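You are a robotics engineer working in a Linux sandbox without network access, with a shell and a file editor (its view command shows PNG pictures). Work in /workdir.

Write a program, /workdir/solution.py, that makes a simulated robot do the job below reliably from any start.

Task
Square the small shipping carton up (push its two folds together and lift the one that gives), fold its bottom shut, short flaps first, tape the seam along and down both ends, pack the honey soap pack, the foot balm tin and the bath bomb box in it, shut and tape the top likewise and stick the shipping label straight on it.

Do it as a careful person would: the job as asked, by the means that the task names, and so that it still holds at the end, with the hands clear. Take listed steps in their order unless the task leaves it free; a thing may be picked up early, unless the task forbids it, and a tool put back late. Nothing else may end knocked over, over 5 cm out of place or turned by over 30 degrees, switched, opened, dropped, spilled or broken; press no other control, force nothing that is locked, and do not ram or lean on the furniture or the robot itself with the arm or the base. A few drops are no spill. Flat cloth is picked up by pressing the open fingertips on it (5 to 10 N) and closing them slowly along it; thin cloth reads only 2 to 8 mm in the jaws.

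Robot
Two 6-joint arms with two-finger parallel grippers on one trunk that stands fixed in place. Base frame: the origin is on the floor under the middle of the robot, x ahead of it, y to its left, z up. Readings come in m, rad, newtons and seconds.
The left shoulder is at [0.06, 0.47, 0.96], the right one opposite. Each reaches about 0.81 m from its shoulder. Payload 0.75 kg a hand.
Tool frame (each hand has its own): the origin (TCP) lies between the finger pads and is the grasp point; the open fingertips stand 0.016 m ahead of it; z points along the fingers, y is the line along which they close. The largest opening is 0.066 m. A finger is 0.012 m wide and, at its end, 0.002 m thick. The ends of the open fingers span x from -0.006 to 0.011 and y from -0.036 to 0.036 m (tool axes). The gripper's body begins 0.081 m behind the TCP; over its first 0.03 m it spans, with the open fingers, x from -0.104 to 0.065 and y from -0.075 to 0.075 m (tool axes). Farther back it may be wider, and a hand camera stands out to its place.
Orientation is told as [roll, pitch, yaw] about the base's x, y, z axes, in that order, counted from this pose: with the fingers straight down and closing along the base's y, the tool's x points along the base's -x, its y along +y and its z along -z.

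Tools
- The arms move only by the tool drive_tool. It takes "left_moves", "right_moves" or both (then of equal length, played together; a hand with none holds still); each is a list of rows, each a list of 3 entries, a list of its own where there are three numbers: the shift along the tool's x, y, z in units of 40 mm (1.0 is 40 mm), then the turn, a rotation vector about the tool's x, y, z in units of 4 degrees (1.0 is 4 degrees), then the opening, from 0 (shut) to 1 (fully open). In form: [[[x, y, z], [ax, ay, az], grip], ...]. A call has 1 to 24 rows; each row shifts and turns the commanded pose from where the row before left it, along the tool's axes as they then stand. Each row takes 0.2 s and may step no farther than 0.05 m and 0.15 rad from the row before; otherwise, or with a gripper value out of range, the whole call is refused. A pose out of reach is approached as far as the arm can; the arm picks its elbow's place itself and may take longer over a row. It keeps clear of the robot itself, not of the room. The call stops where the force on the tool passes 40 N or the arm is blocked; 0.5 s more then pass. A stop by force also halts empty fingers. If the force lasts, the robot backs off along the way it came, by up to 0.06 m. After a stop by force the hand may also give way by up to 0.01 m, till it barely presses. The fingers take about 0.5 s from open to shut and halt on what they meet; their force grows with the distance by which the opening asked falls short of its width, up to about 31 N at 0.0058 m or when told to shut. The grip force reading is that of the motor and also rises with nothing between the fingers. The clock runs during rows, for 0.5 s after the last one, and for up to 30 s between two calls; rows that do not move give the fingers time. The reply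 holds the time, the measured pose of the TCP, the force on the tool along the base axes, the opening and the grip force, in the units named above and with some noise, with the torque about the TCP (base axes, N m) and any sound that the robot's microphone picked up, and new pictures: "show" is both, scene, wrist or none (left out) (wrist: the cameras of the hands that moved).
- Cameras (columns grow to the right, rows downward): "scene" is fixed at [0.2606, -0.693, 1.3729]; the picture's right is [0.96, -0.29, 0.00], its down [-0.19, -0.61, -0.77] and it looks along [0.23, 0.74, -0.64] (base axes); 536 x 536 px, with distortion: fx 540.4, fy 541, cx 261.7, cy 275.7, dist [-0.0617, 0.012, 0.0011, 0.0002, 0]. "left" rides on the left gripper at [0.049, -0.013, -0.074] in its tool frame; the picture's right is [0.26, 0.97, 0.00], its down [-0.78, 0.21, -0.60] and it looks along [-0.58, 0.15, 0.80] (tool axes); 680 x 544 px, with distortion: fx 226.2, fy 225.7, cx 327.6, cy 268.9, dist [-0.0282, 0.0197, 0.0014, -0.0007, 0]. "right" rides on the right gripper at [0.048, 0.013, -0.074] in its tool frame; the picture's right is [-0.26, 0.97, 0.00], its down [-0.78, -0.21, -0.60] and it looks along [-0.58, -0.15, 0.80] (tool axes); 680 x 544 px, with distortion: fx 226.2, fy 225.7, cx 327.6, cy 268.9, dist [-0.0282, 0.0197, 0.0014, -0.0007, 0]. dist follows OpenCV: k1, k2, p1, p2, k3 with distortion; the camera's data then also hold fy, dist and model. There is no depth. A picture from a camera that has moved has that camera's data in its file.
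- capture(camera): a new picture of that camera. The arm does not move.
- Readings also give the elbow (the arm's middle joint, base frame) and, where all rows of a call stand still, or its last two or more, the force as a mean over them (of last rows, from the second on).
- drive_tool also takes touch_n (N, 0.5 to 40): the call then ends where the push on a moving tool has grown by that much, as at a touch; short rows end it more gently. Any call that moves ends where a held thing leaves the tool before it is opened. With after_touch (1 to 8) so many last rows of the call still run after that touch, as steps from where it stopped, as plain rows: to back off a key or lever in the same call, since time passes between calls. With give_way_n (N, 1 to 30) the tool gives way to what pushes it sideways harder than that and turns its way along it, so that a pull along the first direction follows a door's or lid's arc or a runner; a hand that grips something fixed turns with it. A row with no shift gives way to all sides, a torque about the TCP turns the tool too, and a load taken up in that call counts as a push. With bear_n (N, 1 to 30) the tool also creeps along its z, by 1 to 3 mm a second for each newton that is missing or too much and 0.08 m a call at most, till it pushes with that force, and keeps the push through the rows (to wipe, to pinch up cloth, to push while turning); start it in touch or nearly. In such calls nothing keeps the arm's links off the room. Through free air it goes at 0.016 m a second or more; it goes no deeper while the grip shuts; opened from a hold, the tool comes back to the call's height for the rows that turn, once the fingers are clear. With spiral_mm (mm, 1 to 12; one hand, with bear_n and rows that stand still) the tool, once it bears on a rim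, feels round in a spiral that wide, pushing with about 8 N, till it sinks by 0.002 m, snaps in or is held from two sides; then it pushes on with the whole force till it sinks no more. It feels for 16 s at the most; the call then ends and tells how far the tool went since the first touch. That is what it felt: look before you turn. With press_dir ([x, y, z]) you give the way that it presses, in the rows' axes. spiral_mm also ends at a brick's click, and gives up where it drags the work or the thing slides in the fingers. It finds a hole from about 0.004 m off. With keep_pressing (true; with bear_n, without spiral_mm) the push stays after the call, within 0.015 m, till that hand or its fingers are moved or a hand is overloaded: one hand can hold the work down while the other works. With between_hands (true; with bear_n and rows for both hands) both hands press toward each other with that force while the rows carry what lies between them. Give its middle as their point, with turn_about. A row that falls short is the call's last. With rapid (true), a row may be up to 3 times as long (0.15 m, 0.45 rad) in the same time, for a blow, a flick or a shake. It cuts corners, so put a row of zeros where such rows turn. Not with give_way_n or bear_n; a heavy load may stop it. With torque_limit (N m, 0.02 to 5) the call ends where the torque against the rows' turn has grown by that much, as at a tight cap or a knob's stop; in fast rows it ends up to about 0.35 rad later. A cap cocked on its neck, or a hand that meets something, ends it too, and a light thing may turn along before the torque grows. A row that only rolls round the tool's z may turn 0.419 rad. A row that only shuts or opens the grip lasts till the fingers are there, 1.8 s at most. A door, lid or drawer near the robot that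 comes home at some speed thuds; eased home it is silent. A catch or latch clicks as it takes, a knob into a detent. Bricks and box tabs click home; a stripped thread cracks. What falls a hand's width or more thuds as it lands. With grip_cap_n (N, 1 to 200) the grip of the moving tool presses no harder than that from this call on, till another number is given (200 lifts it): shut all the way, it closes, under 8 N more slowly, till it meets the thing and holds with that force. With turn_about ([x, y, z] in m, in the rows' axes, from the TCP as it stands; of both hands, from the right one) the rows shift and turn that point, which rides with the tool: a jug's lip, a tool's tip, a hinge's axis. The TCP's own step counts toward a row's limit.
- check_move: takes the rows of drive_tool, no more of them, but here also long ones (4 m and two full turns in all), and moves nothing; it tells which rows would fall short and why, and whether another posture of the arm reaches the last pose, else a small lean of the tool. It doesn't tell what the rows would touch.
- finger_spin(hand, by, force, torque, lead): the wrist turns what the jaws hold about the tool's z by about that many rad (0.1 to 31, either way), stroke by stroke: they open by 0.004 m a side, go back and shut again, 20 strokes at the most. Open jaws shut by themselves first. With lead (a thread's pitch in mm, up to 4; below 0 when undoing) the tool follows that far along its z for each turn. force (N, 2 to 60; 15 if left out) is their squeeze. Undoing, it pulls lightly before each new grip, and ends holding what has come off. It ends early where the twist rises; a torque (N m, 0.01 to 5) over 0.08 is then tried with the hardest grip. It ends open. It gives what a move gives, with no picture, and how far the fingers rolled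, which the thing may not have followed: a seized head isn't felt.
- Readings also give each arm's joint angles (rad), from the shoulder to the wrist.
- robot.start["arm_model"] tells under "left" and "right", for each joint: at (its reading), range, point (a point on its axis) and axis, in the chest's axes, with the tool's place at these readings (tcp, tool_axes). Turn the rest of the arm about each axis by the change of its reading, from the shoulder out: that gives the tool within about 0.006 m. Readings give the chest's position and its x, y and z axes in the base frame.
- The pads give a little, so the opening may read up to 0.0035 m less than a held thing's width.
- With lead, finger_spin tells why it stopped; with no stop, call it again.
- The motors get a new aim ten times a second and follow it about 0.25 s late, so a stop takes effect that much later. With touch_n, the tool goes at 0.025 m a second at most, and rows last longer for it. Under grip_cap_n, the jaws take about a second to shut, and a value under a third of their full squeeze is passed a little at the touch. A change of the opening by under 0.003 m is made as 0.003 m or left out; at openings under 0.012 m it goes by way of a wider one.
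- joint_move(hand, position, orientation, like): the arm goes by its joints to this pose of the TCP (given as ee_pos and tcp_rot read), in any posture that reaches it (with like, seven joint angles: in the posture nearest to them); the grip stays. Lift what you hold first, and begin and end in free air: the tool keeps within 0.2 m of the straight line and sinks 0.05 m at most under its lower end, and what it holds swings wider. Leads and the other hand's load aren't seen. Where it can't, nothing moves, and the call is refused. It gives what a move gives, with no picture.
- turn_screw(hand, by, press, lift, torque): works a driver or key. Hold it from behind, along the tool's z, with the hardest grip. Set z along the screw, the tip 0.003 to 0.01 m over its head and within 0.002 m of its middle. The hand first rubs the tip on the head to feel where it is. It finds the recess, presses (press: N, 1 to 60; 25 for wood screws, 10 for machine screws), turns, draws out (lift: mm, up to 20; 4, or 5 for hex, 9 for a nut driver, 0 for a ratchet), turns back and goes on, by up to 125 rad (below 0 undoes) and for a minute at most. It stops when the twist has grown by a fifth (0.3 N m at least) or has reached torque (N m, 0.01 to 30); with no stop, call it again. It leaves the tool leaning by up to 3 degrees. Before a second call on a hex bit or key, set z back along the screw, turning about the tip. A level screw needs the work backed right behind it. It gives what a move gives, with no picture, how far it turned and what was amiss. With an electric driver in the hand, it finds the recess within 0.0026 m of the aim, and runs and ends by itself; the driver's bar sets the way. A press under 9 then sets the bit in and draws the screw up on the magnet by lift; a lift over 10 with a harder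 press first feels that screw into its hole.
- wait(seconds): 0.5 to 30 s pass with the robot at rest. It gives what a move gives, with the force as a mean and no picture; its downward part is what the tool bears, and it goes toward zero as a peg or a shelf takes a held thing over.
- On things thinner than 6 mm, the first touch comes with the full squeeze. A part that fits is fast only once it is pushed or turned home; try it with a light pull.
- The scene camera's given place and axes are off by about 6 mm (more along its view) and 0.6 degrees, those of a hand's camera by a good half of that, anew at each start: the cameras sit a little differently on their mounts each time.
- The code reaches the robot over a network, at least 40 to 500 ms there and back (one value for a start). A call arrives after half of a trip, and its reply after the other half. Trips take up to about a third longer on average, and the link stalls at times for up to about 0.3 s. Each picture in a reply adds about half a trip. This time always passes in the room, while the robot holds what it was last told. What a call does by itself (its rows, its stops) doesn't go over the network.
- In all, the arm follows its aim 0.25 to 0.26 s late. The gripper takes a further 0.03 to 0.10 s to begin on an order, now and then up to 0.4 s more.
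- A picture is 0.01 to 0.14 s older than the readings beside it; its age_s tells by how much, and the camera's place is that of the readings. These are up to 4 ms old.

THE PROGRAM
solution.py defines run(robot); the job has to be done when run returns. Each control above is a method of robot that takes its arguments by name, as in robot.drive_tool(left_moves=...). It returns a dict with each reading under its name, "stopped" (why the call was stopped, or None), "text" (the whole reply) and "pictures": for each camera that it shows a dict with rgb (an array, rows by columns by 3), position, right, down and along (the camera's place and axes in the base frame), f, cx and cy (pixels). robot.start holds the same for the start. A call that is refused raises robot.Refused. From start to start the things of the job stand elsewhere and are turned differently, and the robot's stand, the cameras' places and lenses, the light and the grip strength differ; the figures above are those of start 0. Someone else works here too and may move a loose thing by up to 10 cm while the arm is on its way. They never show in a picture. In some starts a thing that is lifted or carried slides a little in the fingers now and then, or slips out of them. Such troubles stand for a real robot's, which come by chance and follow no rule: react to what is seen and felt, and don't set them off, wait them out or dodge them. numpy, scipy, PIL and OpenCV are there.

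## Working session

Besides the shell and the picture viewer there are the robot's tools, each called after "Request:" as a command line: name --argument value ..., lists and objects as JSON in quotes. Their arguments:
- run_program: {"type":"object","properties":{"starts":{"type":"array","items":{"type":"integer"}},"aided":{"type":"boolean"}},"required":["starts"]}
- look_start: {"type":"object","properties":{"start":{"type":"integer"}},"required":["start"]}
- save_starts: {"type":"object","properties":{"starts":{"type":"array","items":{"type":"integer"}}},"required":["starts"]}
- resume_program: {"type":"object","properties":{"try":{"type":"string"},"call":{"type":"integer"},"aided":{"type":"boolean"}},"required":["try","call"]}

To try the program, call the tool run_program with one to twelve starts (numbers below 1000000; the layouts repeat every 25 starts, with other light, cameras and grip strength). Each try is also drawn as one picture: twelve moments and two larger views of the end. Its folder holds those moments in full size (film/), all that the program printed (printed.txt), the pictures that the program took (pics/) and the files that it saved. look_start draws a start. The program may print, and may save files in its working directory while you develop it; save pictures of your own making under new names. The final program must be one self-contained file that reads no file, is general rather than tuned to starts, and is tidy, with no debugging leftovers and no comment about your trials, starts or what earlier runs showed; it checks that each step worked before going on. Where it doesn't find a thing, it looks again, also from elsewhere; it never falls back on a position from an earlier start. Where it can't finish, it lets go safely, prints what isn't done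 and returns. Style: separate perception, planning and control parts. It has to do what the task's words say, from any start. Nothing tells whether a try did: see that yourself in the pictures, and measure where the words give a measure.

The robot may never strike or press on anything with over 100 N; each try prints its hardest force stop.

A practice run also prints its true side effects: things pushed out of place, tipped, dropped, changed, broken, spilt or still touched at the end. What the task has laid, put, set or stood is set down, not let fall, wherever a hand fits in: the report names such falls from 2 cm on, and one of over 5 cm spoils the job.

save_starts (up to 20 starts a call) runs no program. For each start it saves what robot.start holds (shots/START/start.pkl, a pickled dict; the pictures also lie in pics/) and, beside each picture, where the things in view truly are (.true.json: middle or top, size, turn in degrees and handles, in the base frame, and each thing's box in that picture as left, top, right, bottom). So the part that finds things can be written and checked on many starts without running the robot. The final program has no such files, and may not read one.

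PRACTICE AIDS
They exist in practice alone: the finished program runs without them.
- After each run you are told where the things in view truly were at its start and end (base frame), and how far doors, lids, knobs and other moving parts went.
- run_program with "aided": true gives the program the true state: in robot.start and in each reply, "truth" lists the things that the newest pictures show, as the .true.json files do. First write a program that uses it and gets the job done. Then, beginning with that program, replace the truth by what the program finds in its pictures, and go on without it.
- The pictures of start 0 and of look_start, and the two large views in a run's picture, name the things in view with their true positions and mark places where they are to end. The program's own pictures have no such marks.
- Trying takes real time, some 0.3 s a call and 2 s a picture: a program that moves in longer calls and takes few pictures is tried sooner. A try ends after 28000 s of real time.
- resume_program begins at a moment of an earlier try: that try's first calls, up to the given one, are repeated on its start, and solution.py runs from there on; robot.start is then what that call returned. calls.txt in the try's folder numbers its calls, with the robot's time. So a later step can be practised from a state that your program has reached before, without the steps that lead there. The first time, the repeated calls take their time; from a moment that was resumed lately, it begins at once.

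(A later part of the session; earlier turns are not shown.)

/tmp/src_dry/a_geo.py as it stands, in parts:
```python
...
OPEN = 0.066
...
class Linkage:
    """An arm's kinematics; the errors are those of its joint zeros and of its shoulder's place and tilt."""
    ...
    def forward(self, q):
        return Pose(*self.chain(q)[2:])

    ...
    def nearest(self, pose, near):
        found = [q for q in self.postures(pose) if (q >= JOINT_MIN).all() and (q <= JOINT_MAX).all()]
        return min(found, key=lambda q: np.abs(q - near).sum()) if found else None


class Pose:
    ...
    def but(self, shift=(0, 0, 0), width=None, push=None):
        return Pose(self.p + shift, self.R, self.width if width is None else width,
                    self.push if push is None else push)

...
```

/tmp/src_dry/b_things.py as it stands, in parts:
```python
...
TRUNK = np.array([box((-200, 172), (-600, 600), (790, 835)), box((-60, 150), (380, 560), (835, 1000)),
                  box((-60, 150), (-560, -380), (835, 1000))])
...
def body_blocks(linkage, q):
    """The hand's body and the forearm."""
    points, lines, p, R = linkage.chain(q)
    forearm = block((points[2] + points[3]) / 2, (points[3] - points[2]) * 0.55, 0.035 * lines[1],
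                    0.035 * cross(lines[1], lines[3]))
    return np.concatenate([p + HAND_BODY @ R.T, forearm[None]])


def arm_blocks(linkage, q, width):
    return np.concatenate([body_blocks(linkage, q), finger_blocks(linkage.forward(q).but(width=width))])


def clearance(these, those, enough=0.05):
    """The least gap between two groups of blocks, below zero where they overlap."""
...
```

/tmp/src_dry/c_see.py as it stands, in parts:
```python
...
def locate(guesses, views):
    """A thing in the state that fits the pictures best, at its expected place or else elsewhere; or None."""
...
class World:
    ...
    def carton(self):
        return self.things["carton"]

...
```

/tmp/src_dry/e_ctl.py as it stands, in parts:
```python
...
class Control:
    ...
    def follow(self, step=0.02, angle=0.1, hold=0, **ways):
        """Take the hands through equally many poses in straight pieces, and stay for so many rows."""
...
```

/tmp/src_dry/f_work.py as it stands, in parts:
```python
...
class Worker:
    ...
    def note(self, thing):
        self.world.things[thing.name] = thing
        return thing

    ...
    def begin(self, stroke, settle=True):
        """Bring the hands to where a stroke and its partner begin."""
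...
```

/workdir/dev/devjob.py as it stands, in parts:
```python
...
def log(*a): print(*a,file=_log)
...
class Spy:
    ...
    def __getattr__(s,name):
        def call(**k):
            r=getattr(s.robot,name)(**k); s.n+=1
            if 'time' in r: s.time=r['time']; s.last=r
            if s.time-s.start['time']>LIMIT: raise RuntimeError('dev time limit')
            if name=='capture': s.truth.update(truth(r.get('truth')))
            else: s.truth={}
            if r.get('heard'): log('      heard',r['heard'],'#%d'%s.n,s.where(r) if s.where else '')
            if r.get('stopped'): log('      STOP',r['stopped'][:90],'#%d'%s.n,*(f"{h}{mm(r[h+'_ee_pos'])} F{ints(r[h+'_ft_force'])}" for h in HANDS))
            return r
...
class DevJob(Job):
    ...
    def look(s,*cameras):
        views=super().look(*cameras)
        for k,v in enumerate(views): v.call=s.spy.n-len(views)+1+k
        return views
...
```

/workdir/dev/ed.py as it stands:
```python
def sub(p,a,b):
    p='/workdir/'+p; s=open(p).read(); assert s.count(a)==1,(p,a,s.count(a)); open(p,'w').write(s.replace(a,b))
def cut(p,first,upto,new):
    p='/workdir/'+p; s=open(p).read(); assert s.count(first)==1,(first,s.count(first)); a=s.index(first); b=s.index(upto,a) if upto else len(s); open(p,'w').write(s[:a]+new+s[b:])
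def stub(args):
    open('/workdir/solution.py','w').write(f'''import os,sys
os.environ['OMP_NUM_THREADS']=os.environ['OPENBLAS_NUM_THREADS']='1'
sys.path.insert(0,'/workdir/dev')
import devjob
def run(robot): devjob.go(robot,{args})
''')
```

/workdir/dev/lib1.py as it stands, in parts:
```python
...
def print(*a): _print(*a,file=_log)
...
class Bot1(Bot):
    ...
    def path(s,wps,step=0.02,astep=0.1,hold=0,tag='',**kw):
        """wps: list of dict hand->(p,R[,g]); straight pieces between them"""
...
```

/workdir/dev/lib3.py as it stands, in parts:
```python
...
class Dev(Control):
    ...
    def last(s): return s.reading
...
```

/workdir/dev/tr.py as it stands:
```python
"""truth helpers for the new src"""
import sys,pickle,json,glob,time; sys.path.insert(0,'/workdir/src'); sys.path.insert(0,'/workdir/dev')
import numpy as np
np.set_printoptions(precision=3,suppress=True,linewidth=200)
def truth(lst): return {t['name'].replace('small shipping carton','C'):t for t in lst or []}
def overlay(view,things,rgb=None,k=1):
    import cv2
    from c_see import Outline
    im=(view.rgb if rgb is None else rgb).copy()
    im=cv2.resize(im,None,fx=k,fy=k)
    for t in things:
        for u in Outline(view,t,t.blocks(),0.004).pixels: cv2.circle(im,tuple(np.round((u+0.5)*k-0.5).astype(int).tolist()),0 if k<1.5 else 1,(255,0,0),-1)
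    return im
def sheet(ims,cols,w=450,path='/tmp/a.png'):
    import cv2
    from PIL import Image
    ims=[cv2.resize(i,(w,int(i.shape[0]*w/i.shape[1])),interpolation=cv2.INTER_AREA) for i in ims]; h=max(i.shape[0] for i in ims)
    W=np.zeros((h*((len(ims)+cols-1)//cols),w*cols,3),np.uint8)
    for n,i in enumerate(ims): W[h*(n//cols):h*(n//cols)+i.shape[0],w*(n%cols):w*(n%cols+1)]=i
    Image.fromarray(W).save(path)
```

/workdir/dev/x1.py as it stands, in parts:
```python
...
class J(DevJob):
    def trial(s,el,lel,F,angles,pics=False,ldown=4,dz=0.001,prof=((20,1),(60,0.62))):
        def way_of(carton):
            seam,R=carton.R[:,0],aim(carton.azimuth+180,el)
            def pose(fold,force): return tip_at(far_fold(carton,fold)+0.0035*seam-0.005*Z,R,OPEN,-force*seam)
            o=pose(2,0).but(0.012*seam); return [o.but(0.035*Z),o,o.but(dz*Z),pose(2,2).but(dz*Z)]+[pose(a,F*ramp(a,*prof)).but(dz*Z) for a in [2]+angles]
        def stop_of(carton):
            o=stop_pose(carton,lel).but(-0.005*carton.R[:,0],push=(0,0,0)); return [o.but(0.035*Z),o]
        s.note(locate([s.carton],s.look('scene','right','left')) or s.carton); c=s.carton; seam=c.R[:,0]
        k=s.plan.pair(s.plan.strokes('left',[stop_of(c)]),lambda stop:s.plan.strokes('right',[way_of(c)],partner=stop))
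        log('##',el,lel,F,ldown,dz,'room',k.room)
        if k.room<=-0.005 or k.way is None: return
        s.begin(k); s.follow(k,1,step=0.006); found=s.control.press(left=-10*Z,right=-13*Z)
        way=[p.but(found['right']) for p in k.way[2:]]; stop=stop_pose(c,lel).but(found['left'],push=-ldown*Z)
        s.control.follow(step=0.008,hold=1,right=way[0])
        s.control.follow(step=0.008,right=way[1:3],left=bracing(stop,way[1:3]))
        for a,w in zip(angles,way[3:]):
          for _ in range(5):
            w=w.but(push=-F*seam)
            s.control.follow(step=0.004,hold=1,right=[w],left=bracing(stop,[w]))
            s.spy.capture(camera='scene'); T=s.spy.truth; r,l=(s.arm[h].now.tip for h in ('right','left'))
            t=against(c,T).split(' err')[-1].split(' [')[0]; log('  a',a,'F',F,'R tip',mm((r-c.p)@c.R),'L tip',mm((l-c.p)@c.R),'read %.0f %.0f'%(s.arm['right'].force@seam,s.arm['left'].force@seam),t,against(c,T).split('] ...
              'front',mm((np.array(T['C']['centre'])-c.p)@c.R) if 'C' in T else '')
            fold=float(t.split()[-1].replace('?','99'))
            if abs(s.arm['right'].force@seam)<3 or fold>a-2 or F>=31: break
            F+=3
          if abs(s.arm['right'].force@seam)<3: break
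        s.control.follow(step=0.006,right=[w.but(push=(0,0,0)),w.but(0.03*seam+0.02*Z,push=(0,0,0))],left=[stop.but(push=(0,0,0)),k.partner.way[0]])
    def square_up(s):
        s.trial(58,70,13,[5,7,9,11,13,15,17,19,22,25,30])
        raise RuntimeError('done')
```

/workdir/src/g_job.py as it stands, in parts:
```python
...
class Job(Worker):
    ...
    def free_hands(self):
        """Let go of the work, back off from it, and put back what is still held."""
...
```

Request:
resume_program --try "072_start5" --call 280 --aided true

```text
start 5: the program ran to its end; ended at 541 s after 31 calls; force stops 0; side effects: none; picture: runs/080_start5/film.png
truly, at the start (base frame, m): small shipping carton middle [0.416, -0.253, 0.742], turned -110.0 degrees; honey soap pack middle [0.484, -0.078, 0.754], turned -1.0 degrees; small shipping carton inside top [0.374, -0.238, 0.818], turned -110.0 degrees; foot balm tin middle [0.418, 0.122, 0.756], turned -98.0 degrees; bath bomb box middle [0.357, -0.032, 0.761], turned 17.0 degrees; shipping label middle [0.572, 0.047, 0.815], turned -107.0 degrees; small shipping carton back top flap middle [0.449, -0.424, 0.751], turned to 0.0 degrees (shut 90.0, open 0.0); small shipping carton back wall middle [0.365, -0.394, 0.751], turned to 178.0 degrees (shut 90.0, open 0.0); small shipping carton front top flap middle [0.5, -0.283, 0.742], turned to 0.0 degrees (shut 90.0, open 0.0); small shipping carton left top flap middle [0.508, -0.249, 0.748], turned to 0.0 degrees (shut 90.0, open 0.0); small shipping carton left wall middle [0.428, -0.22, 0.748], turned to 2.0 degrees (shut 90.0, open 0.0); small shipping carton back bottom flap middle [0.281, -0.364, 0.751], turned to 0.0 degrees (shut 90.0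, open 0.0); small shipping carton left bottom flap middle [0.348, -0.191, 0.748], turned to 0.0 degrees (shut 90.0, open 0.0); label feeder middle [0.597, 0.04, 0.777], turned -107.0 degrees; small shipping carton front bottom flap middle [0.332, -0.223, 0.742], turned to 0.0 degrees (shut 90.0, open 0.0); leaflet middle [0.758, -0.426, 0.873], turned -97.0 degrees
truly, at the end (base frame, m): small shipping carton middle [0.342, -0.182, 0.742], turned -104.0 degrees; honey soap pack middle [0.389, 0.325, 0.754], turned 157.0 degrees; small shipping carton inside top [0.299, -0.172, 0.819], turned -104.0 degrees; foot balm tin middle [0.492, 0.349, 0.756], turned -86.0 degrees; bath bomb box middle [0.593, 0.347, 0.761], turned -13.0 degrees; shipping label middle [0.572, 0.047, 0.815], turned -107.0 degrees; small shipping carton left wall middle [0.351, -0.148, 0.748], turned to 2.0 degrees (shut 90.0, open 0.0); small shipping carton right wall middle [0.299, -0.362, 0.744], turned to 2.0 degrees (shut 90.0, open 0.0); small shipping carton left bottom flap middle [0.268, -0.128, 0.749], turned to 0.0 degrees (shut 90.0, open 0.0); small shipping carton left top flap middle [0.433, -0.168, 0.748], turned to 0.2 degrees (shut 90.0, open 0.0); small shipping carton back wall middle [0.307, -0.328, 0.751], turned to 178.0 degrees (shut 90.0, open 0.0); small shipping carton right top flap middle [0.382, -0.382, 0.744], turned to 0.1 degrees (shut 90.0, open 0.0); small shipping carton right bottom flap middle [0.216, -0.342, 0.744], turned to -0.4 degrees (shut 90.0, open 0.0); small shipping carton front bottom flap middle [0.256, -0.162, 0.742], turned to 0.3 degrees (shut 90.0, open 0.0); small shipping carton front top flap middle [0.429, -0.203, 0.742], turned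 to 0.2 degrees (shut 90.0, open 0.0); small shipping carton back top flap middle [0.394, -0.349, 0.751], turned to 0.0 degrees (shut 90.0, open 0.0)
truly, parts that move: small shipping carton back top flap turns from 90 (shut) to 0 (open) degrees: 0 at the start, 0 to 0 on the way, 0 at the end; small shipping carton back wall turns from 90 (shut) to 0 (open) degrees: 178 at the start, 169.2 to 178 on the way, 178 at the end; small shipping carton front top flap turns from 90 (shut) to 0 (open) degrees: 0 at the start, 0 to 0.2 on the way, 0.2 at the end; small shipping carton left top flap turns from 90 (shut) to 0 (open) degrees: 0 at the start, 0 to 0.3 on the way, 0.2 at the end; small shipping carton left wall turns from 90 (shut) to 0 (open) degrees: 2 at the start, 2 to 10.8 on the way, 2 at the end; small shipping carton back bottom flap turns from 90 (shut) to 0 (open) degrees: 0 at the start, 0 to 0 on the way, 0 at the end; small shipping carton left bottom flap turns from 90 (shut) to 0 (open) degrees: 0 at the start, 0 to 0 on the way, 0 at the end; small shipping carton front bottom flap turns from 90 (shut) to 0 (open) degrees: 0 at the start, 0 to 0.3 on the way, 0.3 at the end
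gave up at square the carton up
```

```bash
cd /workdir; grep -v "^    [a-z]" runs/080_start5/log.txt | cut -c1-170
```

```text
restored /workdir/runs/079_start5/state.pkl 280 2
== 2 square the carton up #280 t508 cpu1
## 58 70 13 4 0.001 room 0.012
  a 5 F 13 R tip [260 6 0] L tip [-114 -2 5] read 8 -11 [6 -1 -4]~3 true fold 2.0  -104.0 tilt 1 front [1 -1 6]
  a 5 F 16 R tip [260 6 0] L tip [-114 -3 5] read 11 -16 [6 -1 -4]~6 true fold 4.2  -104.0 tilt 0 front [1 -3 6]
  a 7 F 16 R tip [260 11 1] L tip [-114 -2 5] read 10 -15 [6 -1 -7]~8 true fold 6.1  -103.0 tilt 0 front [1 -3 6]
  a 9 F 16 R tip [259 17 2] L tip [-114 -4 5] read 9 -15 [6 -1 -10]~10 true fold 7.7  -104.0 tilt 0 front [1 -2 6]
  a 11 F 16 R tip [259 21 2] L tip [-113 -3 6] read 9 -14 [6 -1 -12]~11 true fold 7.9  -104.0 tilt 1 front [2 -1 6]
  a 11 F 19 R tip [259 21 1] L tip [-113 -4 6] read 14 -15 [6 -1 -12]~13 true fold 10.2  -104.0 tilt 0 front [2 -3 6]
  a 13 F 19 R tip [259 25 2] L tip [-113 -4 6] read 12 -15 [6 -1 -14]~14 true fold 10.8  -104.0 tilt 0 front [2 -2 6]
  a 13 F 22 R tip [259 26 2] L tip [-113 -4 6] read 18 -19 [6 -1 -14]~15 true fold 10.8  -104.0 tilt 0 front [2 -2 6]
  a 13 F 25 R tip [259 26 3] L tip [-113 -4 6] read 19 -21 [6 -1 -14]~15 true fold 10.8  -104.0 tilt 0 front [2 -2 6]
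      STOP stopped in row 3 (left hand): the arm was blocked (hand on something outside); the command #311 left[369 -64 757] F[-1 0 2] right[271 -438 784] F[1 0 1]
!! FAILED a move was stopped: stopped in row 3 (left hand): the arm was blocked (hand on something outside); the commanded pose is now the measured one take:121 < drive:1
== end #311 t541 cpu2
```

```bash
cd /workdir && PYTHONPATH=dev python3 - <<'EOF'
from ed import *
sub('dev/x1.py','s.trial(58,70,13,[5,7,9,11,13,15,17,19,22,25,30])','''for a in ((58,64,16,9),(58,75,16,4),(50,70,16,4,-0.001),(66,70,16,4)):
            try: s.trial(*a[:3],[5,8,11,13,15,17,19],False,*a[3:])
            except Failed as e: log('!!',e); s.free_hands()''')
sub('dev/x1.py','or F>=31: break','or F>=22: break')
sub('dev/x1.py',"          if abs(s.arm['right'].force@seam)<3: break","          if abs(s.arm['right'].force@seam)<3 or fold<a-2: break")
sub('dev/x1.py',"s.control.follow(step=0.006,right=[w.but(push=(0,0,0)),w.but(0.03*seam+0.02*Z,push=(0,0,0))],left=[stop.but(push=(0,0,0)),k.partner.way[0]])","s.control.follow(step=0.006,right=[way[1].but(0.003*Z),k.way[1].but(0.005*Z),k.way[0]],left=[stop.but(push=(0,0,0)),k.partner.way[1],k.partner.way[0]])")
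EOF
```

```text
(no output)
```

Request:
resume_program --try "072_start5" --call 280 --aided true

```text
start 5: the program ran to its end; ended at 630 s after 95 calls; force stops 1, the hardest at 45 N; side effects: none; picture: runs/081_start5/film.png
truly, at the start (base frame, m): small shipping carton middle [0.416, -0.253, 0.742], turned -110.0 degrees; honey soap pack middle [0.484, -0.078, 0.754], turned -1.0 degrees; small shipping carton inside top [0.374, -0.238, 0.818], turned -110.0 degrees; foot balm tin middle [0.418, 0.122, 0.756], turned -98.0 degrees; bath bomb box middle [0.357, -0.032, 0.761], turned 17.0 degrees; shipping label middle [0.572, 0.047, 0.815], turned -107.0 degrees; small shipping carton back top flap middle [0.449, -0.424, 0.751], turned to 0.0 degrees (shut 90.0, open 0.0); small shipping carton back wall middle [0.365, -0.394, 0.751], turned to 178.0 degrees (shut 90.0, open 0.0); small shipping carton front top flap middle [0.5, -0.283, 0.742], turned to 0.0 degrees (shut 90.0, open 0.0); small shipping carton left top flap middle [0.508, -0.249, 0.748], turned to 0.0 degrees (shut 90.0, open 0.0); small shipping carton left wall middle [0.428, -0.22, 0.748], turned to 2.0 degrees (shut 90.0, open 0.0); small shipping carton back bottom flap middle [0.281, -0.364, 0.751], turned to 0.0 degrees (shut 90.0, open 0.0); small shipping carton left bottom flap middle [0.348, -0.191, 0.748], turned to 0.0 degrees (shut 90.0, open 0.0); label feeder middle [0.597, 0.04, 0.777], turned -107.0 degrees; small shipping carton front bottom flap middle [0.332, -0.223, 0.742], turned to 0.0 degrees (shut 90.0, open 0.0); leaflet middle [0.758, -0.426, 0.873], turned -97.0 degrees
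truly, at the end (base frame, m): small shipping carton middle [0.335, -0.181, 0.742], turned -104.0 degrees; honey soap pack middle [0.389, 0.325, 0.754], turned 157.0 degrees; small shipping carton inside top [0.292, -0.171, 0.819], turned -104.0 degrees; foot balm tin middle [0.492, 0.349, 0.756], turned -86.0 degrees; bath bomb box middle [0.593, 0.347, 0.761], turned -13.0 degrees; shipping label middle [0.572, 0.047, 0.815], turned -107.0 degrees; small shipping carton left wall middle [0.343, -0.147, 0.748], turned to 2.0 degrees (shut 90.0, open 0.0); small shipping carton left bottom flap middle [0.261, -0.127, 0.749], turned to -0.0 degrees (shut 90.0, open 0.0); small shipping carton right top flap middle [0.372, -0.382, 0.744], turned to 0.0 degrees (shut 90.0, open 0.0); small shipping carton left top flap middle [0.426, -0.168, 0.748], turned to 0.3 degrees (shut 90.0, open 0.0); small shipping carton front bottom flap middle [0.248, -0.16, 0.742], turned to 0.4 degrees (shut 90.0, open 0.0); small shipping carton back top flap middle [0.384, -0.348, 0.751], turned to 0.0 degrees (shut 90.0, open 0.0); small shipping carton back wall middle [0.298, -0.327, 0.751], turned to 178.0 degrees (shut 90.0, open 0.0); small shipping carton front top flap middle [0.421, -0.203, 0.742], turned to 0.1 degrees (shut 90.0, open 0.0); blue tape gun middle [0.452, -0.631, 0.769], turned -1.0 degrees; small shipping carton back bottom flap middle [0.212, -0.305, 0.75], turned to 1.1 degrees (shut 90.0, open 0.0)
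truly, parts that move: small shipping carton back top flap turns from 90 (shut) to 0 (open) degrees: 0 at the start, 0 to 0 on the way, 0 at the end; small shipping carton back wall turns from 90 (shut) to 0 (open) degrees: 178 at the start, 168.9 to 178 on the way, 178 at the end; small shipping carton front top flap turns from 90 (shut) to 0 (open) degrees: 0 at the start, 0 to 0.1 on the way, 0.1 at the end; small shipping carton left top flap turns from 90 (shut) to 0 (open) degrees: 0 at the start, 0 to 0.3 on the way, 0.3 at the end; small shipping carton left wall turns from 90 (shut) to 0 (open) degrees: 2 at the start, 2 to 11.1 on the way, 2 at the end; small shipping carton back bottom flap turns from 90 (shut) to 0 (open) degrees: 0 at the start, 0 to 1.1 on the way, 1.1 at the end; small shipping carton left bottom flap turns from 90 (shut) to 0 (open) degrees: 0 at the start, 0 to 0 on the way, -0 at the end; small shipping carton front bottom flap turns from 90 (shut) to 0 (open) degrees: 0 at the start, 0 to 0.4 on the way, 0.4 at the end
crash at square the carton up
```

```bash
cd /workdir; grep -v "^    [a-z]" runs/081_start5/log.txt | cut -c1-170
```

```text
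restored /workdir/runs/080_start5/state.pkl 280 2
== 2 square the carton up #280 t508 cpu1
## 58 64 16 9 0.001 room 0.012
  a 5 F 16 R tip [260 5 -0] L tip [-113 -1 5] read 10 -12 [8 -1 -5]~5 true fold 4.3  -103.0 tilt 0 front [1 -2 9]
  a 8 F 16 R tip [259 13 1] L tip [-113 -2 5] read 10 -13 [9 -2 -9]~9 true fold 7.4  -103.0 tilt 0 front [1 -2 9]
  a 11 F 16 R tip [259 21 -0] L tip [-113 -2 5] read 10 -13 [9 -2 -13]~12 true fold 8.8  -103.0 tilt 0 front [1 -1 9]
  a 11 F 19 R tip [258 22 1] L tip [-114 -3 5] read 12 -15 [9 -2 -13]~13 true fold 10.9  -103.0 tilt 0 front [1 -2 9]
  a 13 F 19 R tip [258 25 1] L tip [-114 -3 5] read 13 -16 [9 -2 -15]~14 true fold 11.1  -103.0 tilt 0 front [1 -2 9]
  a 15 F 19 R tip [258 29 1] L tip [-113 -1 5] read 14 -16 [9 -2 -16]~14 true fold 10.7  -103.0 tilt 1 front [1 0 8]
  a 15 F 22 R tip [258 29 5] L tip [-113 -2 4] read 17 -18 [9 -2 -16]~14 true fold 10.6  -103.0 tilt 1 front [1 0 9]
## 58 75 16 4 0.001 room 0.012
  a 5 F 16 R tip [262 4 1] L tip [-112 -4 7] read 11 -13 [8 0 -3]~4 true fold 3.6  -104.0 tilt 0 front [2 -2 7]
  a 8 F 16 R tip [261 13 0] L tip [-112 -3 7] read 11 -13 [9 -0 -7]~7 true fold 5.5  -104.0 tilt 1 front [2 -1 8]
  a 8 F 19 R tip [261 13 0] L tip [-112 -4 7] read 14 -14 [9 0 -8]~9 true fold 6.9  -104.0 tilt 0 front [2 -2 8]
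  a 11 F 19 R tip [260 20 0] L tip [-112 -4 7] read 14 -14 [9 -1 -11]~12 true fold 9.9  -104.0 tilt 0 front [2 -2 8]
  a 13 F 19 R tip [260 25 0] L tip [-112 -4 7] read 12 -13 [9 -1 -13]~14 true fold 10.8  -104.0 tilt 0 front [3 -2 8]
  a 13 F 22 R tip [260 25 2] L tip [-112 -3 7] read 17 -19 [9 -1 -13]~14 true fold 10.8  -104.0 tilt 0 front [4 -2 9]
## 50 70 16 4 -0.001 room 0.00716952613237104
  a 5 F 16 R tip [253 44 5] L tip [-80 15 42] read -0 -1 [4 -0 -1]~2 true fold 2.0  -104.0 tilt 0 front [1 -2 4]
## 66 70 16 4 0.001 room 0.012
      STOP stopped (right hand): the force on the tool passed its limit at 45 N (the readings are fro #369 left[365 -50 790] F[-1 1 -0] right[319 -491 769] F[-0 1 2]
!! a move was stopped: stopped (right hand): the force on the tool passed its limit at 45 N (the readings are from after the stop); the commanded pose is now the measured
Traceback (most recent call last):
  File "/workdir/dev/devjob.py", line 137, in go
  File "/workdir/dev/x1.py", line 36, in square_up
RuntimeError: done
```

```bash
cd /workdir && python3 - <<'EOF'
import sys; sys.path.insert(0,'dev')
from tr import *
from PIL import Image
import glob
f=sorted(glob.glob('runs/080_start5/film/*')); print(f)
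p=sorted(glob.glob('runs/080_start5/pics/*scene*png')+glob.glob('runs/080_start5/pics/*scene*jpg')); print(p[-3:])
ims=[np.array(Image.open(x).convert('RGB')) for x in (f[-4],f[-2],f[-1],p[-1])]+[np.array(Image.open(f'runs/079_start5/x_58_70_13_{h}.png')) for h in ('right','left')]
sheet(ims,3,540)
EOF
```

```text
['runs/080_start5/film/00_507s.png', 'runs/080_start5/film/01_510s.png', 'runs/080_start5/film/02_525s.png', 'runs/080_start5/film/03_527s.png', 'runs/080_start5/film/04_529s.png', 'runs/080_start5/film/05_530s.png', 'runs/080_start5/film/06_532s.png', 'runs/080_start5/film/07_534s.png', 'runs/080_start5/film/08_536s.png', 'runs/080_start5/film/09_538s.png', 'runs/080_start5/film/10_539s.png', 'runs/080_start5/film/11_541s.png']
['runs/080_start5/pics/348_scene.png', 'runs/080_start5/pics/350_scene.png', 'runs/080_start5/pics/352_scene.png']
```

View /tmp/a.png

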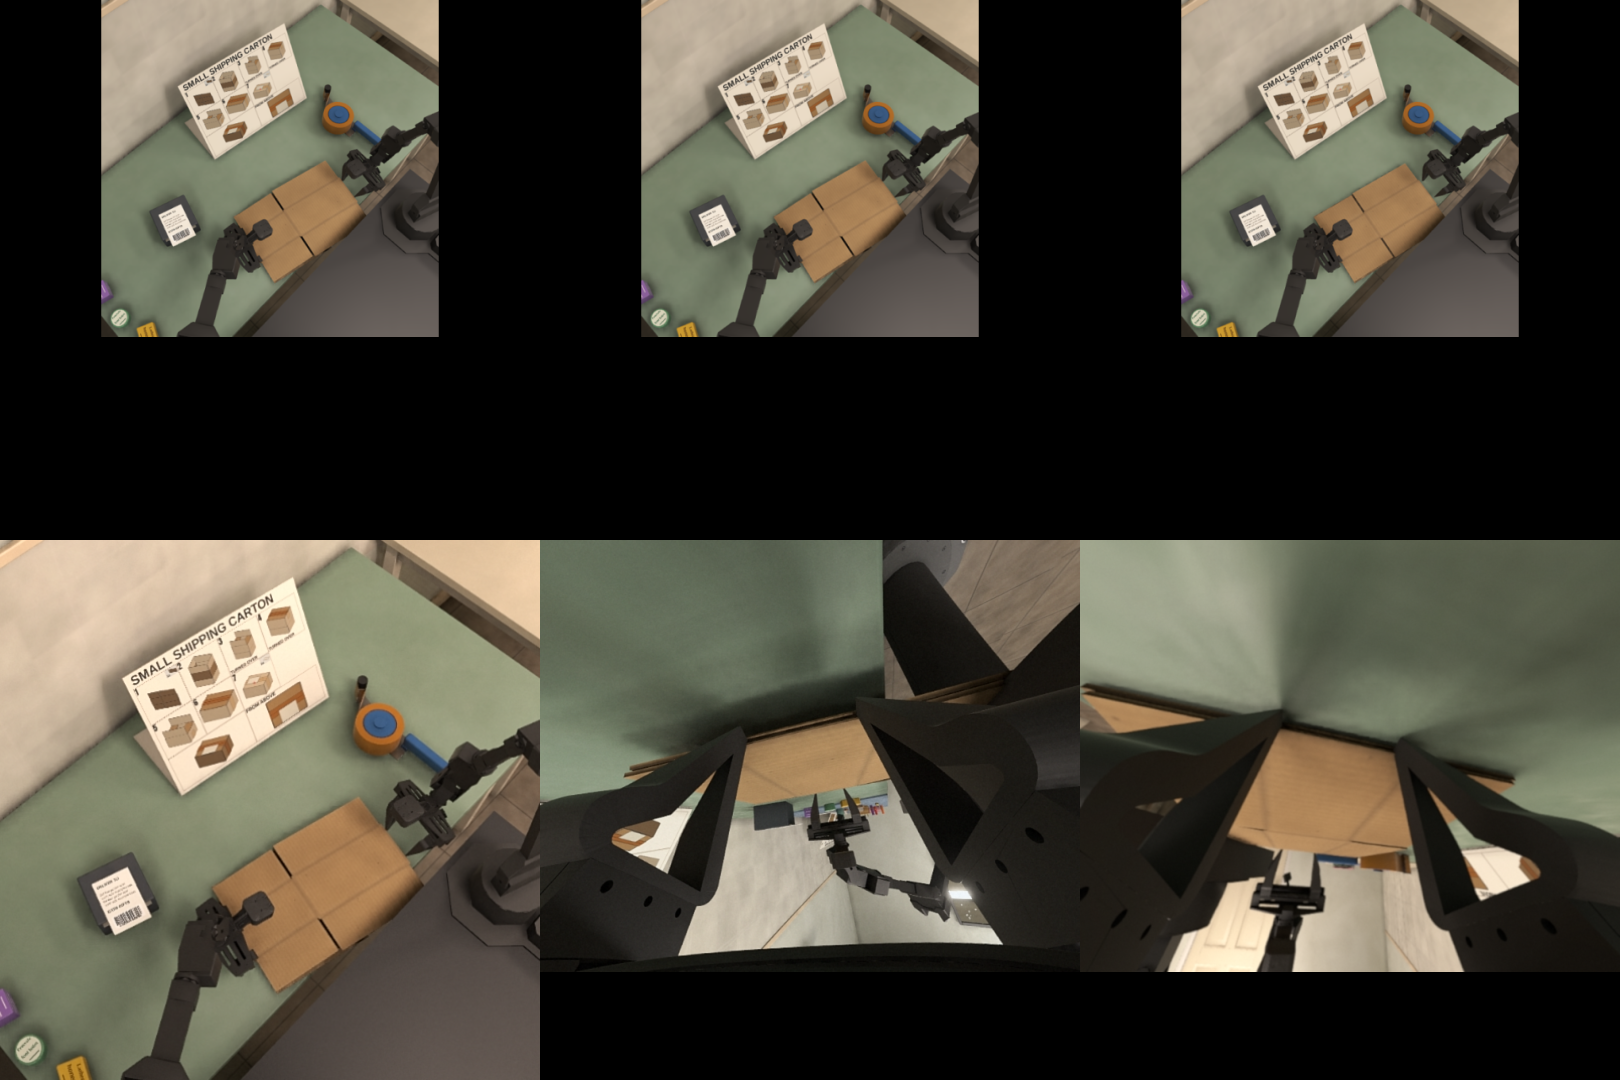

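```bash
cd /workdir && grep -A14 "^## 50 70" runs/081_start5/log.txt | cut -c1-190; grep -B8 "^## 50 70" runs/081_start5/log.txt | cut -c1-190; sed -n 1,200p runs/081_start5/calls.txt | tail -22 | cut -c1-150
```

```text
## 50 70 16 4 -0.001 room 0.00716952613237104
    glide:216 #347 R[273 -460 792] lag[-3 2 1] a1.3 w65.9 F[1 -1 0]
    trial:16 #351 R[273 -460 788] lag[-3 2 -31] a1.3 w65.9 F[1 0 2] L[372 -54 780] lag[-2 -0 -23] a0.5 w65.9 F[0 -1 1]
    press [0 0 4] [0 0 33] #356 L[366 -44 761] lag[4 -10 1] a2.2 w65.9 F[-2 1 1] R[270 -460 791] lag[0 1 -0] a0.6 w65.9 F[1 0 -2]
    trial:18 #357 R[271 -460 793] lag[-1 1 -3] a0.8 w65.9 F[0 -1 -1]
    trial:19 #358 R[272 -438 794] lag[0 -9 -4] a1.4 w65.9 F[1 0 -1] L[319 -88 774] lag[50 29 -12] a4.6 w65.9 F[-0 1 -1]
    trial:23 #359 R[270 -436 801] lag[3 -11 -3] a2.1 w65.9 F[0 0 -1] L[320 -88 774] lag[49 29 -12] a4.6 w65.9 F[-1 1 0]
  a 5 F 16 R tip [253 44 5] L tip [-80 15 42] read -0 -1 [4 -0 -1]~2 true fold 2.0  -104.0 tilt 0 front [1 -2 4]
    trial:31 #361 R[275 -457 775] lag[-5 -2 18] a1.5 w65.9 F[-0 1 2] L[368 -56 773] lag[2 1 19] a0.6 w65.9 F[2 -5 -1]
## 66 70 16 4 0.001 room 0.012
      STOP stopped (right hand): the force on the tool passed its limit at 45 N (the readings are fro #369 left[365 -50 790] F[-1 1 -0] right[319 -491 769] F[-0 1 2]
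!! a move was stopped: stopped (right hand): the force on the tool passed its limit at 45 N (the readings are from after the stop); the commanded pose is now the measured one
    let_go:181 #371 L[366 -52 790] lag[3 -2 2] a1.1 w65.9 F[-1 0 -0]
    free_hands:324 #372 L[365 -40 849] lag[4 -2 -1] a0.9 w65.9 F[2 -3 0]
    let_go:181 #373 R[328 -505 768] lag[-0 1 0] a0.4 w65.9 F[-0 -0 0]
  a 8 F 19 R tip [261 13 0] L tip [-112 -4 7] read 14 -14 [9 0 -8]~9 true fold 6.9  -104.0 tilt 0 front [2 -2 8]
    trial:23 #331 R[280 -442 779] lag[0 -1 2] a0.2 w65.9 F[-3 -13 -1] L[364 -66 756] lag[9 7 1] a0.5 w65.9 F[5 13 6]
  a 11 F 19 R tip [260 20 0] L tip [-112 -4 7] read 14 -14 [9 -1 -11]~12 true fold 9.9  -104.0 tilt 0 front [2 -2 8]
    trial:23 #333 R[280 -441 784] lag[0 0 2] a0.6 w65.9 F[-1 -12 -5] L[364 -66 756] lag[9 7 1] a0.5 w65.9 F[6 12 6]
  a 13 F 19 R tip [260 25 0] L tip [-112 -4 7] read 12 -13 [9 -1 -13]~14 true fold 10.8  -104.0 tilt 0 front [3 -2 8]
    trial:23 #335 R[279 -441 784] lag[1 -0 2] a0.6 w65.9 F[-4 -16 -5] L[364 -66 756] lag[9 7 -0] a0.5 w65.9 F[4 18 4]
  a 13 F 22 R tip [260 25 2] L tip [-112 -3 7] read 17 -19 [9 -1 -13]~14 true fold 10.8  -104.0 tilt 0 front [4 -2 9]
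    trial:31 #337 R[276 -458 793] lag[1 1 1] a0.4 w65.9 F[-0 -1 -2] L[375 -54 795] lag[-1 -0 -3] a0.4 w65.9 F[2 -2 -2]
## 50 70 16 4 -0.001 room 0.00716952613237104
179 339.4 s drive_tool
180 340.9 s wait
181 341.4 s capture
182 342.1 s capture
183 342.8 s capture
184 345.6 s joint_move
185 347.9 s joint_move
186 349.1 s drive_tool
187 350.4 s drive_tool
188 351.8 s drive_tool
189 353.3 s wait
190 353.8 s capture
191 354.5 s capture
192 355.2 s capture
193 356.8 s drive_tool
194 358.2 s drive_tool
195 359.6 s drive_tool
196 361.8 s drive_tool
197 363.9 s drive_tool
198 368.7 s drive_tool
199 370.0 s drive_tool
200 371.4 s drive_tool
```

```bash
cd /workdir && grep -c "glide" runs/072_start*/log.txt; PYTHONPATH=dev python3 - <<'EOF'
from ed import *
sub('dev/x1.py','((58,64,16,9),(58,75,16,4),(50,70,16,4,-0.001),(66,70,16,4))','((50,70,16,4,-0.001),)')
sub('dev/x1.py',"        s.note(locate([s.carton],s.look('scene','right','left')) or s.carton); c=s.carton;","        s.note(s.carton.at(s.carton.p+(-0.012,0,0))); c=s.carton;")
sub('dev/x1.py',"s.begin(k); s.follow(k,1,step=0.006);","s.begin(k); log(s.spy.last['text']); log(s.spy.check_move(right_moves=[[[0,0,0.2],[0,0,0],1]]*4)['text']); s.follow(k,1,step=0.006); log(s.spy.last['text'],list(s.spy.last)); return;")
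sub('dev/devjob.py',"            r=getattr(s.robot,name)(**k); s.n+=1","""            try: r=getattr(s.robot,name)(**k); s.n+=1
            except s.Refused as e: log('      REFUSED',name,str(e)[:200]); raise""")
EOF
```

```text
runs/072_start0/log.txt:4
runs/072_start1/log.txt:0
runs/072_start12/log.txt:0
runs/072_start13/log.txt:0
runs/072_start18/log.txt:1
runs/072_start2/log.txt:1
runs/072_start20/log.txt:0
runs/072_start4/log.txt:1
runs/072_start5/log.txt:2
runs/072_start7/log.txt:0
runs/072_start8/log.txt:0
runs/072_start9/log.txt:0
```

Request:
resume_program --try "072_start5" --call 280 --aided true

```text
start 5: the program ran to its end; ended at 514 s after 6 calls; force stops 0; side effects: none; picture: runs/082_start5/film.png
truly, at the start (base frame, m): small shipping carton middle [0.416, -0.253, 0.742], turned -110.0 degrees; honey soap pack middle [0.484, -0.078, 0.754], turned -1.0 degrees; small shipping carton inside top [0.374, -0.238, 0.818], turned -110.0 degrees; foot balm tin middle [0.418, 0.122, 0.756], turned -98.0 degrees; bath bomb box middle [0.357, -0.032, 0.761], turned 17.0 degrees; shipping label middle [0.572, 0.047, 0.815], turned -107.0 degrees; small shipping carton back top flap middle [0.449, -0.424, 0.751], turned to 0.0 degrees (shut 90.0, open 0.0); small shipping carton back wall middle [0.365, -0.394, 0.751], turned to 178.0 degrees (shut 90.0, open 0.0); small shipping carton front top flap middle [0.5, -0.283, 0.742], turned to 0.0 degrees (shut 90.0, open 0.0); small shipping carton left top flap middle [0.508, -0.249, 0.748], turned to 0.0 degrees (shut 90.0, open 0.0); small shipping carton left wall middle [0.428, -0.22, 0.748], turned to 2.0 degrees (shut 90.0, open 0.0); small shipping carton back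 bottom flap middle [0.281, -0.364, 0.751], turned to 0.0 degrees (shut 90.0, open 0.0); small shipping carton left bottom flap middle [0.348, -0.191, 0.748], turned to 0.0 degrees (shut 90.0, open 0.0); label feeder middle [0.597, 0.04, 0.777], turned -107.0 degrees; small shipping carton front bottom flap middle [0.332, -0.223, 0.742], turned to 0.0 degrees (shut 90.0, open 0.0); leaflet middle [0.758, -0.426, 0.873], turned -97.0 degrees
truly, at the end (base frame, m): small shipping carton middle [0.344, -0.181, 0.742], turned -103.0 degrees; honey soap pack middle [0.389, 0.325, 0.754], turned 157.0 degrees; small shipping carton inside top [0.301, -0.171, 0.818], turned -103.0 degrees; foot balm tin middle [0.492, 0.349, 0.756], turned -86.0 degrees; bath bomb box middle [0.593, 0.347, 0.761], turned -13.0 degrees; shipping label middle [0.572, 0.047, 0.815], turned -107.0 degrees; small shipping carton left wall middle [0.352, -0.147, 0.748], turned to 2.0 degrees (shut 90.0, open 0.0); small shipping carton right wall middle [0.302, -0.362, 0.744], turned to 2.0 degrees (shut 90.0, open 0.0); small shipping carton left bottom flap middle [0.27, -0.128, 0.748], turned to 0.0 degrees (shut 90.0, open 0.0); small shipping carton right bottom flap middle [0.219, -0.342, 0.744], turned to -0.0 degrees (shut 90.0, open 0.0); small shipping carton left top flap middle [0.435, -0.167, 0.748], turned to 0.3 degrees (shut 90.0, open 0.0); small shipping carton back wall middle [0.31, -0.327, 0.751], turned to 178.0 degrees (shut 90.0, open 0.0); small shipping carton right top flap middle [0.384, -0.381, 0.744], turned to -0.0 degrees (shut 90.0, open 0.0); small shipping carton front bottom flap middle [0.258, -0.161, 0.742], turned to 0.1 degrees (shut 90.0, open 0.0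); small shipping carton back bottom flap middle [0.223, -0.307, 0.751], turned to 0.0 degrees (shut 90.0, open 0.0); small shipping carton front top flap middle [0.431, -0.202, 0.742], turned to 0.1 degrees (shut 90.0, open 0.0)
truly, parts that move: small shipping carton back top flap turns from 90 (shut) to 0 (open) degrees: 0 at the start, 0 to 0 on the way, 0 at the end; small shipping carton back wall turns from 90 (shut) to 0 (open) degrees: 178 at the start, 178 to 178 on the way, 178 at the end; small shipping carton front top flap turns from 90 (shut) to 0 (open) degrees: 0 at the start, 0 to 0.1 on the way, 0.1 at the end; small shipping carton left top flap turns from 90 (shut) to 0 (open) degrees: 0 at the start, 0 to 0.3 on the way, 0.3 at the end; small shipping carton left wall turns from 90 (shut) to 0 (open) degrees: 2 at the start, 2 to 2 on the way, 2 at the end; small shipping carton back bottom flap turns from 90 (shut) to 0 (open) degrees: 0 at the start, 0 to 0 on the way, 0 at the end; small shipping carton left bottom flap turns from 90 (shut) to 0 (open) degrees: 0 at the start, 0 to 0 on the way, 0 at the end; small shipping carton front bottom flap turns from 90 (shut) to 0 (open) degrees: 0 at the start, 0 to 0.1 on the way, 0.1 at the end
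crash at square the carton up
```

```bash
cd /workdir; cut -c1-900 runs/082_start5/log.txt
```

```text
restored /workdir/runs/081_start5/state.pkl 280 2
== 2 square the carton up #280 t508 cpu1
## 50 70 16 4 -0.001 room 0.008341971062643394
time: 512.5
left_ee_pos: [0.366, -0.053, 0.7937]
left_tcp_rot: [-0.007, -0.337, -1.805]
left_ft_force: [2.8, -3.6, -0.8]
left_moment: [0.0, -0.02, 0.04]
left_grip_width: 0.0659
left_grasp_force: 0.0
left_joint angles: [0.958, 0.955, 0.0, 0.965, 0.3, 1.021, -0.979]
left_elbow: [0.221, 0.241, 1.0849]
right_ee_pos: [0.2549, -0.453, 0.7921]
right_tcp_rot: [0.031, -0.669, 1.396]
right_ft_force: [0.6, -0.7, -1.6]
right_moment: [-0.03, -0.03, -0.05]
right_grip_width: 0.0659
right_grasp_force: 0.0
right_joint angles: [-0.534, 0.236, 0.0, 2.634, 0.902, 0.81, -2.756]
right_elbow: [0.1699, -0.5351, 1.238]
right joints allow a turn about the tool's z of: [3.316, -0.175]
chest position: [-0.0, 0.0001, 0.9601]
chest axes: [[1.0, 0.0, 0.0], [0.0, 1.0, 0.0], [0.0, 0.0, 1.0]]
right hand would fall short: row 2, 3, 4 (row 2: the arm would meet the robot's body; short by 0.006 m and 0.0 rad; no clear posture reaches the last pose from here; it does with the tool turned by [-0.262, 0.035, 0.0] rad about the base axes)
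    trial:16 #286 R[271 -458 788] lag[-1 -2 -30] a0.2 w65.9 F[0 -0 1] L[368 -54 781] lag[-1 0 -24] a0.4 w65.9 F[1 -1 1]
time: 513.9
left_ee_pos: [0.3662, -0.0526, 0.7818]
left_tcp_rot: [-0.004, -0.335, -1.81]
left_ft_force: [0.6, -0.9, 0.7]
left_moment: [0.01, 0.04, 0.02]
left_grip_width: 0.0659
left_grasp_force: 0.0
left_joint angles: [0.958, 0.974, 0.0, 0.969, 0.3, 0.998, -0.99]
left_elbow: [0.222, 0.2401, 1.0791]
right_ee_pos: [0.255, -0.4518, 0.7873]
right_tcp_rot: [0.038, -0.668, 1.388]
right_ft_force: [0.3, -0.1, 1.2]
right_moment: [0.01, 0.0, 0.0]
right_grip_width: 0.0659
right_grasp_force: 0.1
right_joint angles: [-0.525, 0.258, 0.0, 2.634, 0.925, 0.794, -2.772]
right_elbow: [0.176, -0.5372, 1.235]
right hand out of reach, approached as far as the arm can: row 2 (row 2: the arm would meet the robot's body; short by 0.006 m and 0.0 rad)
left joints allow a turn about the tool's z of: [1.92, -4.014]
right joints allow a turn about the tool's z of: [2.443, 0.0]
chest position: [-0.0, 0.0001, 0.9601]
chest axes: [[1.0, 0.0, 0.0], [0.0, 1.0, 0.0], [0.0, 0.0, 1.0]] ['stopped', 'text', 'time', 'left_ee_pos', 'left_tcp_rot', 'left_ft_force', 'left_moment', 'left_grip_width', 'left_grasp_force', 'left_joint angles', 'left_elbow', 'right_ee_pos', 'right_tcp_rot', 'right_ft_force', 'right_moment', 'right_grip_width', 'right_grasp_force', 'right_joint angles', 'right_elbow', 'right hand out of reach, approached as far as the arm can', "left joints allow a turn about the tool's z of", "right joints allow a turn about the tool's z of", 'chest position', 'chest axes', 'truth', 'pictures']
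Traceback (most recent call last):
  File "/workdir/dev/devjob.py", line 138, in go
    step(); break
    ~~~~^^
  File "/workdir/dev/x1.py", line 36, in square_up
    raise RuntimeError('done')
RuntimeError: done
```

```bash
cd /workdir
python3 - <<'EOF'
import re,glob,numpy as np
for f in sorted(glob.glob('runs/072_start*/log.txt')):
    for l in open(f):
        for m in re.finditer(r'([LR])\[([-\d ]+)\] lag\[([-\d ]+)\] a([\d.]+) w([\d.]+) F\[([-\d ]+)\]',l):
            lag=np.array(m[3].split(),float); F=np.array(m[6].split(),float)
            if np.linalg.norm(lag)>14 and np.linalg.norm(F)<6 and 'open_out' not in l: print(f[5:16],l.split('#')[0].strip()[:24],'#'+l.split('#')[1].split()[0],m[0])
EOF
grep -h "glide" runs/072_start*/log.txt | cut -c1-120
```

```text
072_start0/ free_hands:290 #539 L[505 25 993] lag[-1 0 -18] a2.0 w66.0 F[1 -1 -0]
072_start0/ roll_end:184 #1175 R[596 -81 1047] lag[5 -6 -13] a1.5 w22.2 F[-0 -1 -4]
072_start12 free_hands:290 #244 L[437 -20 839] lag[-3 2 -18] a1.5 w66.0 F[4 -3 0]
072_start12 free_hands:290 #1185 R[438 -577 972] lag[-4 2 -15] a2.8 w0.0 F[-0 0 -0]
072_start5/ tape:194 #1241 L[326 -54 946] lag[0 1 -14] a1.5 w31.3 F[0 -1 5]
    glide:208 #633 R[597 -176 1172] lag[0 1 3] a0.4 w21.6 F[-3 -1 -7]
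    glide:208 #695 R[530 -481 1022] lag[0 -1 -1] a0.2 w21.6 F[-3 -0 -6]
    glide:208 #1141 R[596 -121 1100] lag[-1 -1 2] a0.3 w21.6 F[-5 -2 -6]
    glide:208 #1205 R[533 -484 1022] lag[-1 -1 -0] a0.2 w21.6 F[-3 0 -4]
    glide:208 #695 L[561 83 1325] lag[-2 -0 2] a0.8 w66.1 F[-2 2 -0]
    glide:208 #621 L[489 -56 1289] lag[-1 0 1] a0.7 w65.6 F[-2 1 0]
!! FAILED a move was stopped: stopped in row 24 (right hand): the held thing left the tool; the commanded pose is now th
    glide:208 #1127 L[558 91 1313] lag[0 -1 1] a0.5 w65.9 F[-2 2 0]
    glide:208 #1266 L[559 92 1315] lag[-1 -2 -0] a0.7 w65.9 F[-1 2 0]
```

```bash
cd /workdir && python3 - <<'EOF'
import sys; sys.path.insert(0,'dev')
from tr import *
from b_things import *
L=Linkage('right'); q=np.array([-0.525,0.258,2.634,0.925,0.794,-2.772])
p=L.forward(q); print(p.p)
for dz in (0.006,0,-0.006,-0.012,-0.03):
    qq=L.nearest(p.but(dz*Z),q); B=arm_blocks(L,qq,OPEN)
    print(dz,[[round(1e3*clearance(B[i:i+1],TRUNK[j:j+1])) for i in range(len(B))] for j in (0,2)])
print((body_blocks(L,q)[0]).round(3))
EOF
sed -n 60,135p src/a_geo.py
```

```text
[ 0.255 -0.451  0.787]
0.006 [[1, 43, 50, 50, 38, 50, 20, 33, 43, 50, 50, 50], [21, 50, 50, 50, 50, 33, 43, 50, 50, 50, 50, 50]]
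0 [[0, 43, 50, 50, 37, 50, 20, 33, 43, 50, 50, 50], [21, 50, 50, 50, 50, 34, 44, 50, 50, 50, 50, 50]]
-0.006 [[0, 43, 50, 50, 37, 50, 20, 33, 44, 50, 50, 50], [21, 50, 50, 50, 50, 35, 45, 50, 50, 50, 50, 50]]
-0.012 [[-1, 43, 50, 50, 36, 50, 20, 33, 46, 50, 50, 50], [21, 50, 50, 50, 50, 36, 47, 50, 50, 50, 50, 50]]
-0.03 [[-1, 43, 50, 49, 34, 50, 20, 37, 49, 50, 50, 50], [25, 50, 50, 50, 50, 40, 50, 50, 50, 50, 50, 50]]
[[ 0.326 -0.502  0.869]
 [ 0.328 -0.486  0.85 ]
 [ 0.178 -0.478  0.873]
 [ 0.179 -0.463  0.854]
 [ 0.319 -0.536  0.842]
 [ 0.321 -0.52   0.822]
 [ 0.171 -0.512  0.846]
 [ 0.173 -0.497  0.827]]
    return np.array([[c, -s, 0], [s, c, 0], [0, 0, 1.0]])


def heading(azimuth):
    return np.array([np.cos(azimuth * DEG), np.sin(azimuth * DEG), 0.0])


def azimuth_of(v):
    return np.arctan2(v[1], v[0]) / DEG


def wrap(angle, period=360.0):
    return (angle + period / 2) % period - period / 2


def axes(z, x):
    """Tool axes with the fingers along z and the hand camera toward x."""
    z = unit(z)
    x = unit(x - z * (x @ z))
    return np.stack([x, cross(z, x), z], 1)


def aim(azimuth, elevation, roll=0.0):
    """Tool axes pointing along an azimuth, so many degrees below the horizon."""
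    return about_z(azimuth * DEG) @ about_y((90 + elevation) * DEG) @ about_z(roll * DEG)


class Linkage:
    """An arm's kinematics; the errors are those of its joint zeros and of its shoulder's place and tilt."""

    def __init__(self, hand, errors=np.zeros(12)):
        self.side = SIDE[hand]
        self.zero, self.shoulder, self.tilt = errors[:6].copy(), SHOULDER[hand] + errors[6:9], turn(errors[9:12])

    def chain(self, q):
        """Points on the six joint axes, the axes, and the TCP's place and axes."""
        s, q = self.side, q + self.zero
        waist = self.tilt @ about_z(s * q[0])
        forearm = waist @ about_y(q[1] + q[2])
        rolled = forearm @ about_z(s * q[3])
        pitched = rolled @ about_y(q[4])
        elbow = self.shoulder + waist @ about_y(q[1]) @ UPPER_ARM
        wrist = elbow + FOREARM * forearm[:, 2]
        points = np.array([self.shoulder, self.shoulder, elbow, wrist, wrist, wrist])
        lines = np.array([s * waist[:, 2], waist[:, 1], waist[:, 1], s * forearm[:, 2], rolled[:, 1], s * pitched[:, 2]])
        return points, lines, wrist + HAND_LENGTH * pitched[:, 2], pitched @ about_z(s * q[5])

    def forward(self, q):
        return Pose(*self.chain(q)[2:])

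    def slack(self, pose):
        """How much farther the arm could stretch than a pose needs."""
        return REACH - np.linalg.norm(pose.p - HAND_LENGTH * pose.R[:, 2] - self.shoulder)

    def postures(self, pose):
        """The joint angles for a pose with the wrist bent either way, within their ranges or not."""
        s, w = self.side, (pose.p - HAND_LENGTH * pose.R[:, 2] - self.shoulder) @ self.tilt
        upper, offset = np.hypot(UPPER_ARM[0], UPPER_ARM[2]), np.arctan2(UPPER_ARM[0], UPPER_ARM[2])
        c = (w @ w - upper ** 2 - FOREARM ** 2) / (2 * upper * FOREARM)
        if abs(c) > 1:
            return []
        bend, waist = np.arccos(c), np.arctan2(w[1], w[0])
        shoulder = (np.arctan2(np.hypot(w[0], w[1]), w[2]) - offset
                    - np.arctan2(FOREARM * np.sin(bend), upper + FOREARM * c))
        M = (self.tilt @ about_z(waist) @ about_y(shoulder + bend + offset)).T @ pose.R
        return [np.array([s * waist, shoulder, bend + offset, s * np.arctan2(k * M[1, 2], k * M[0, 2]),
                          k * np.arctan2(np.hypot(M[0, 2], M[1, 2]), M[2, 2]),
                          s * np.arctan2(k * M[2, 1], -k * M[2, 0])]) - self.zero for k in (1, -1)]

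    def nearest(self, pose, near):
        found = [q for q in self.postures(pose) if (q >= JOINT_MIN).all() and (q <= JOINT_MAX).all()]
        return min(found, key=lambda q: np.abs(q - near).sum()) if found else None


class Pose:
    """An aim for one hand: TCP place and axes, opening (m) and the force it is to push with."""
```

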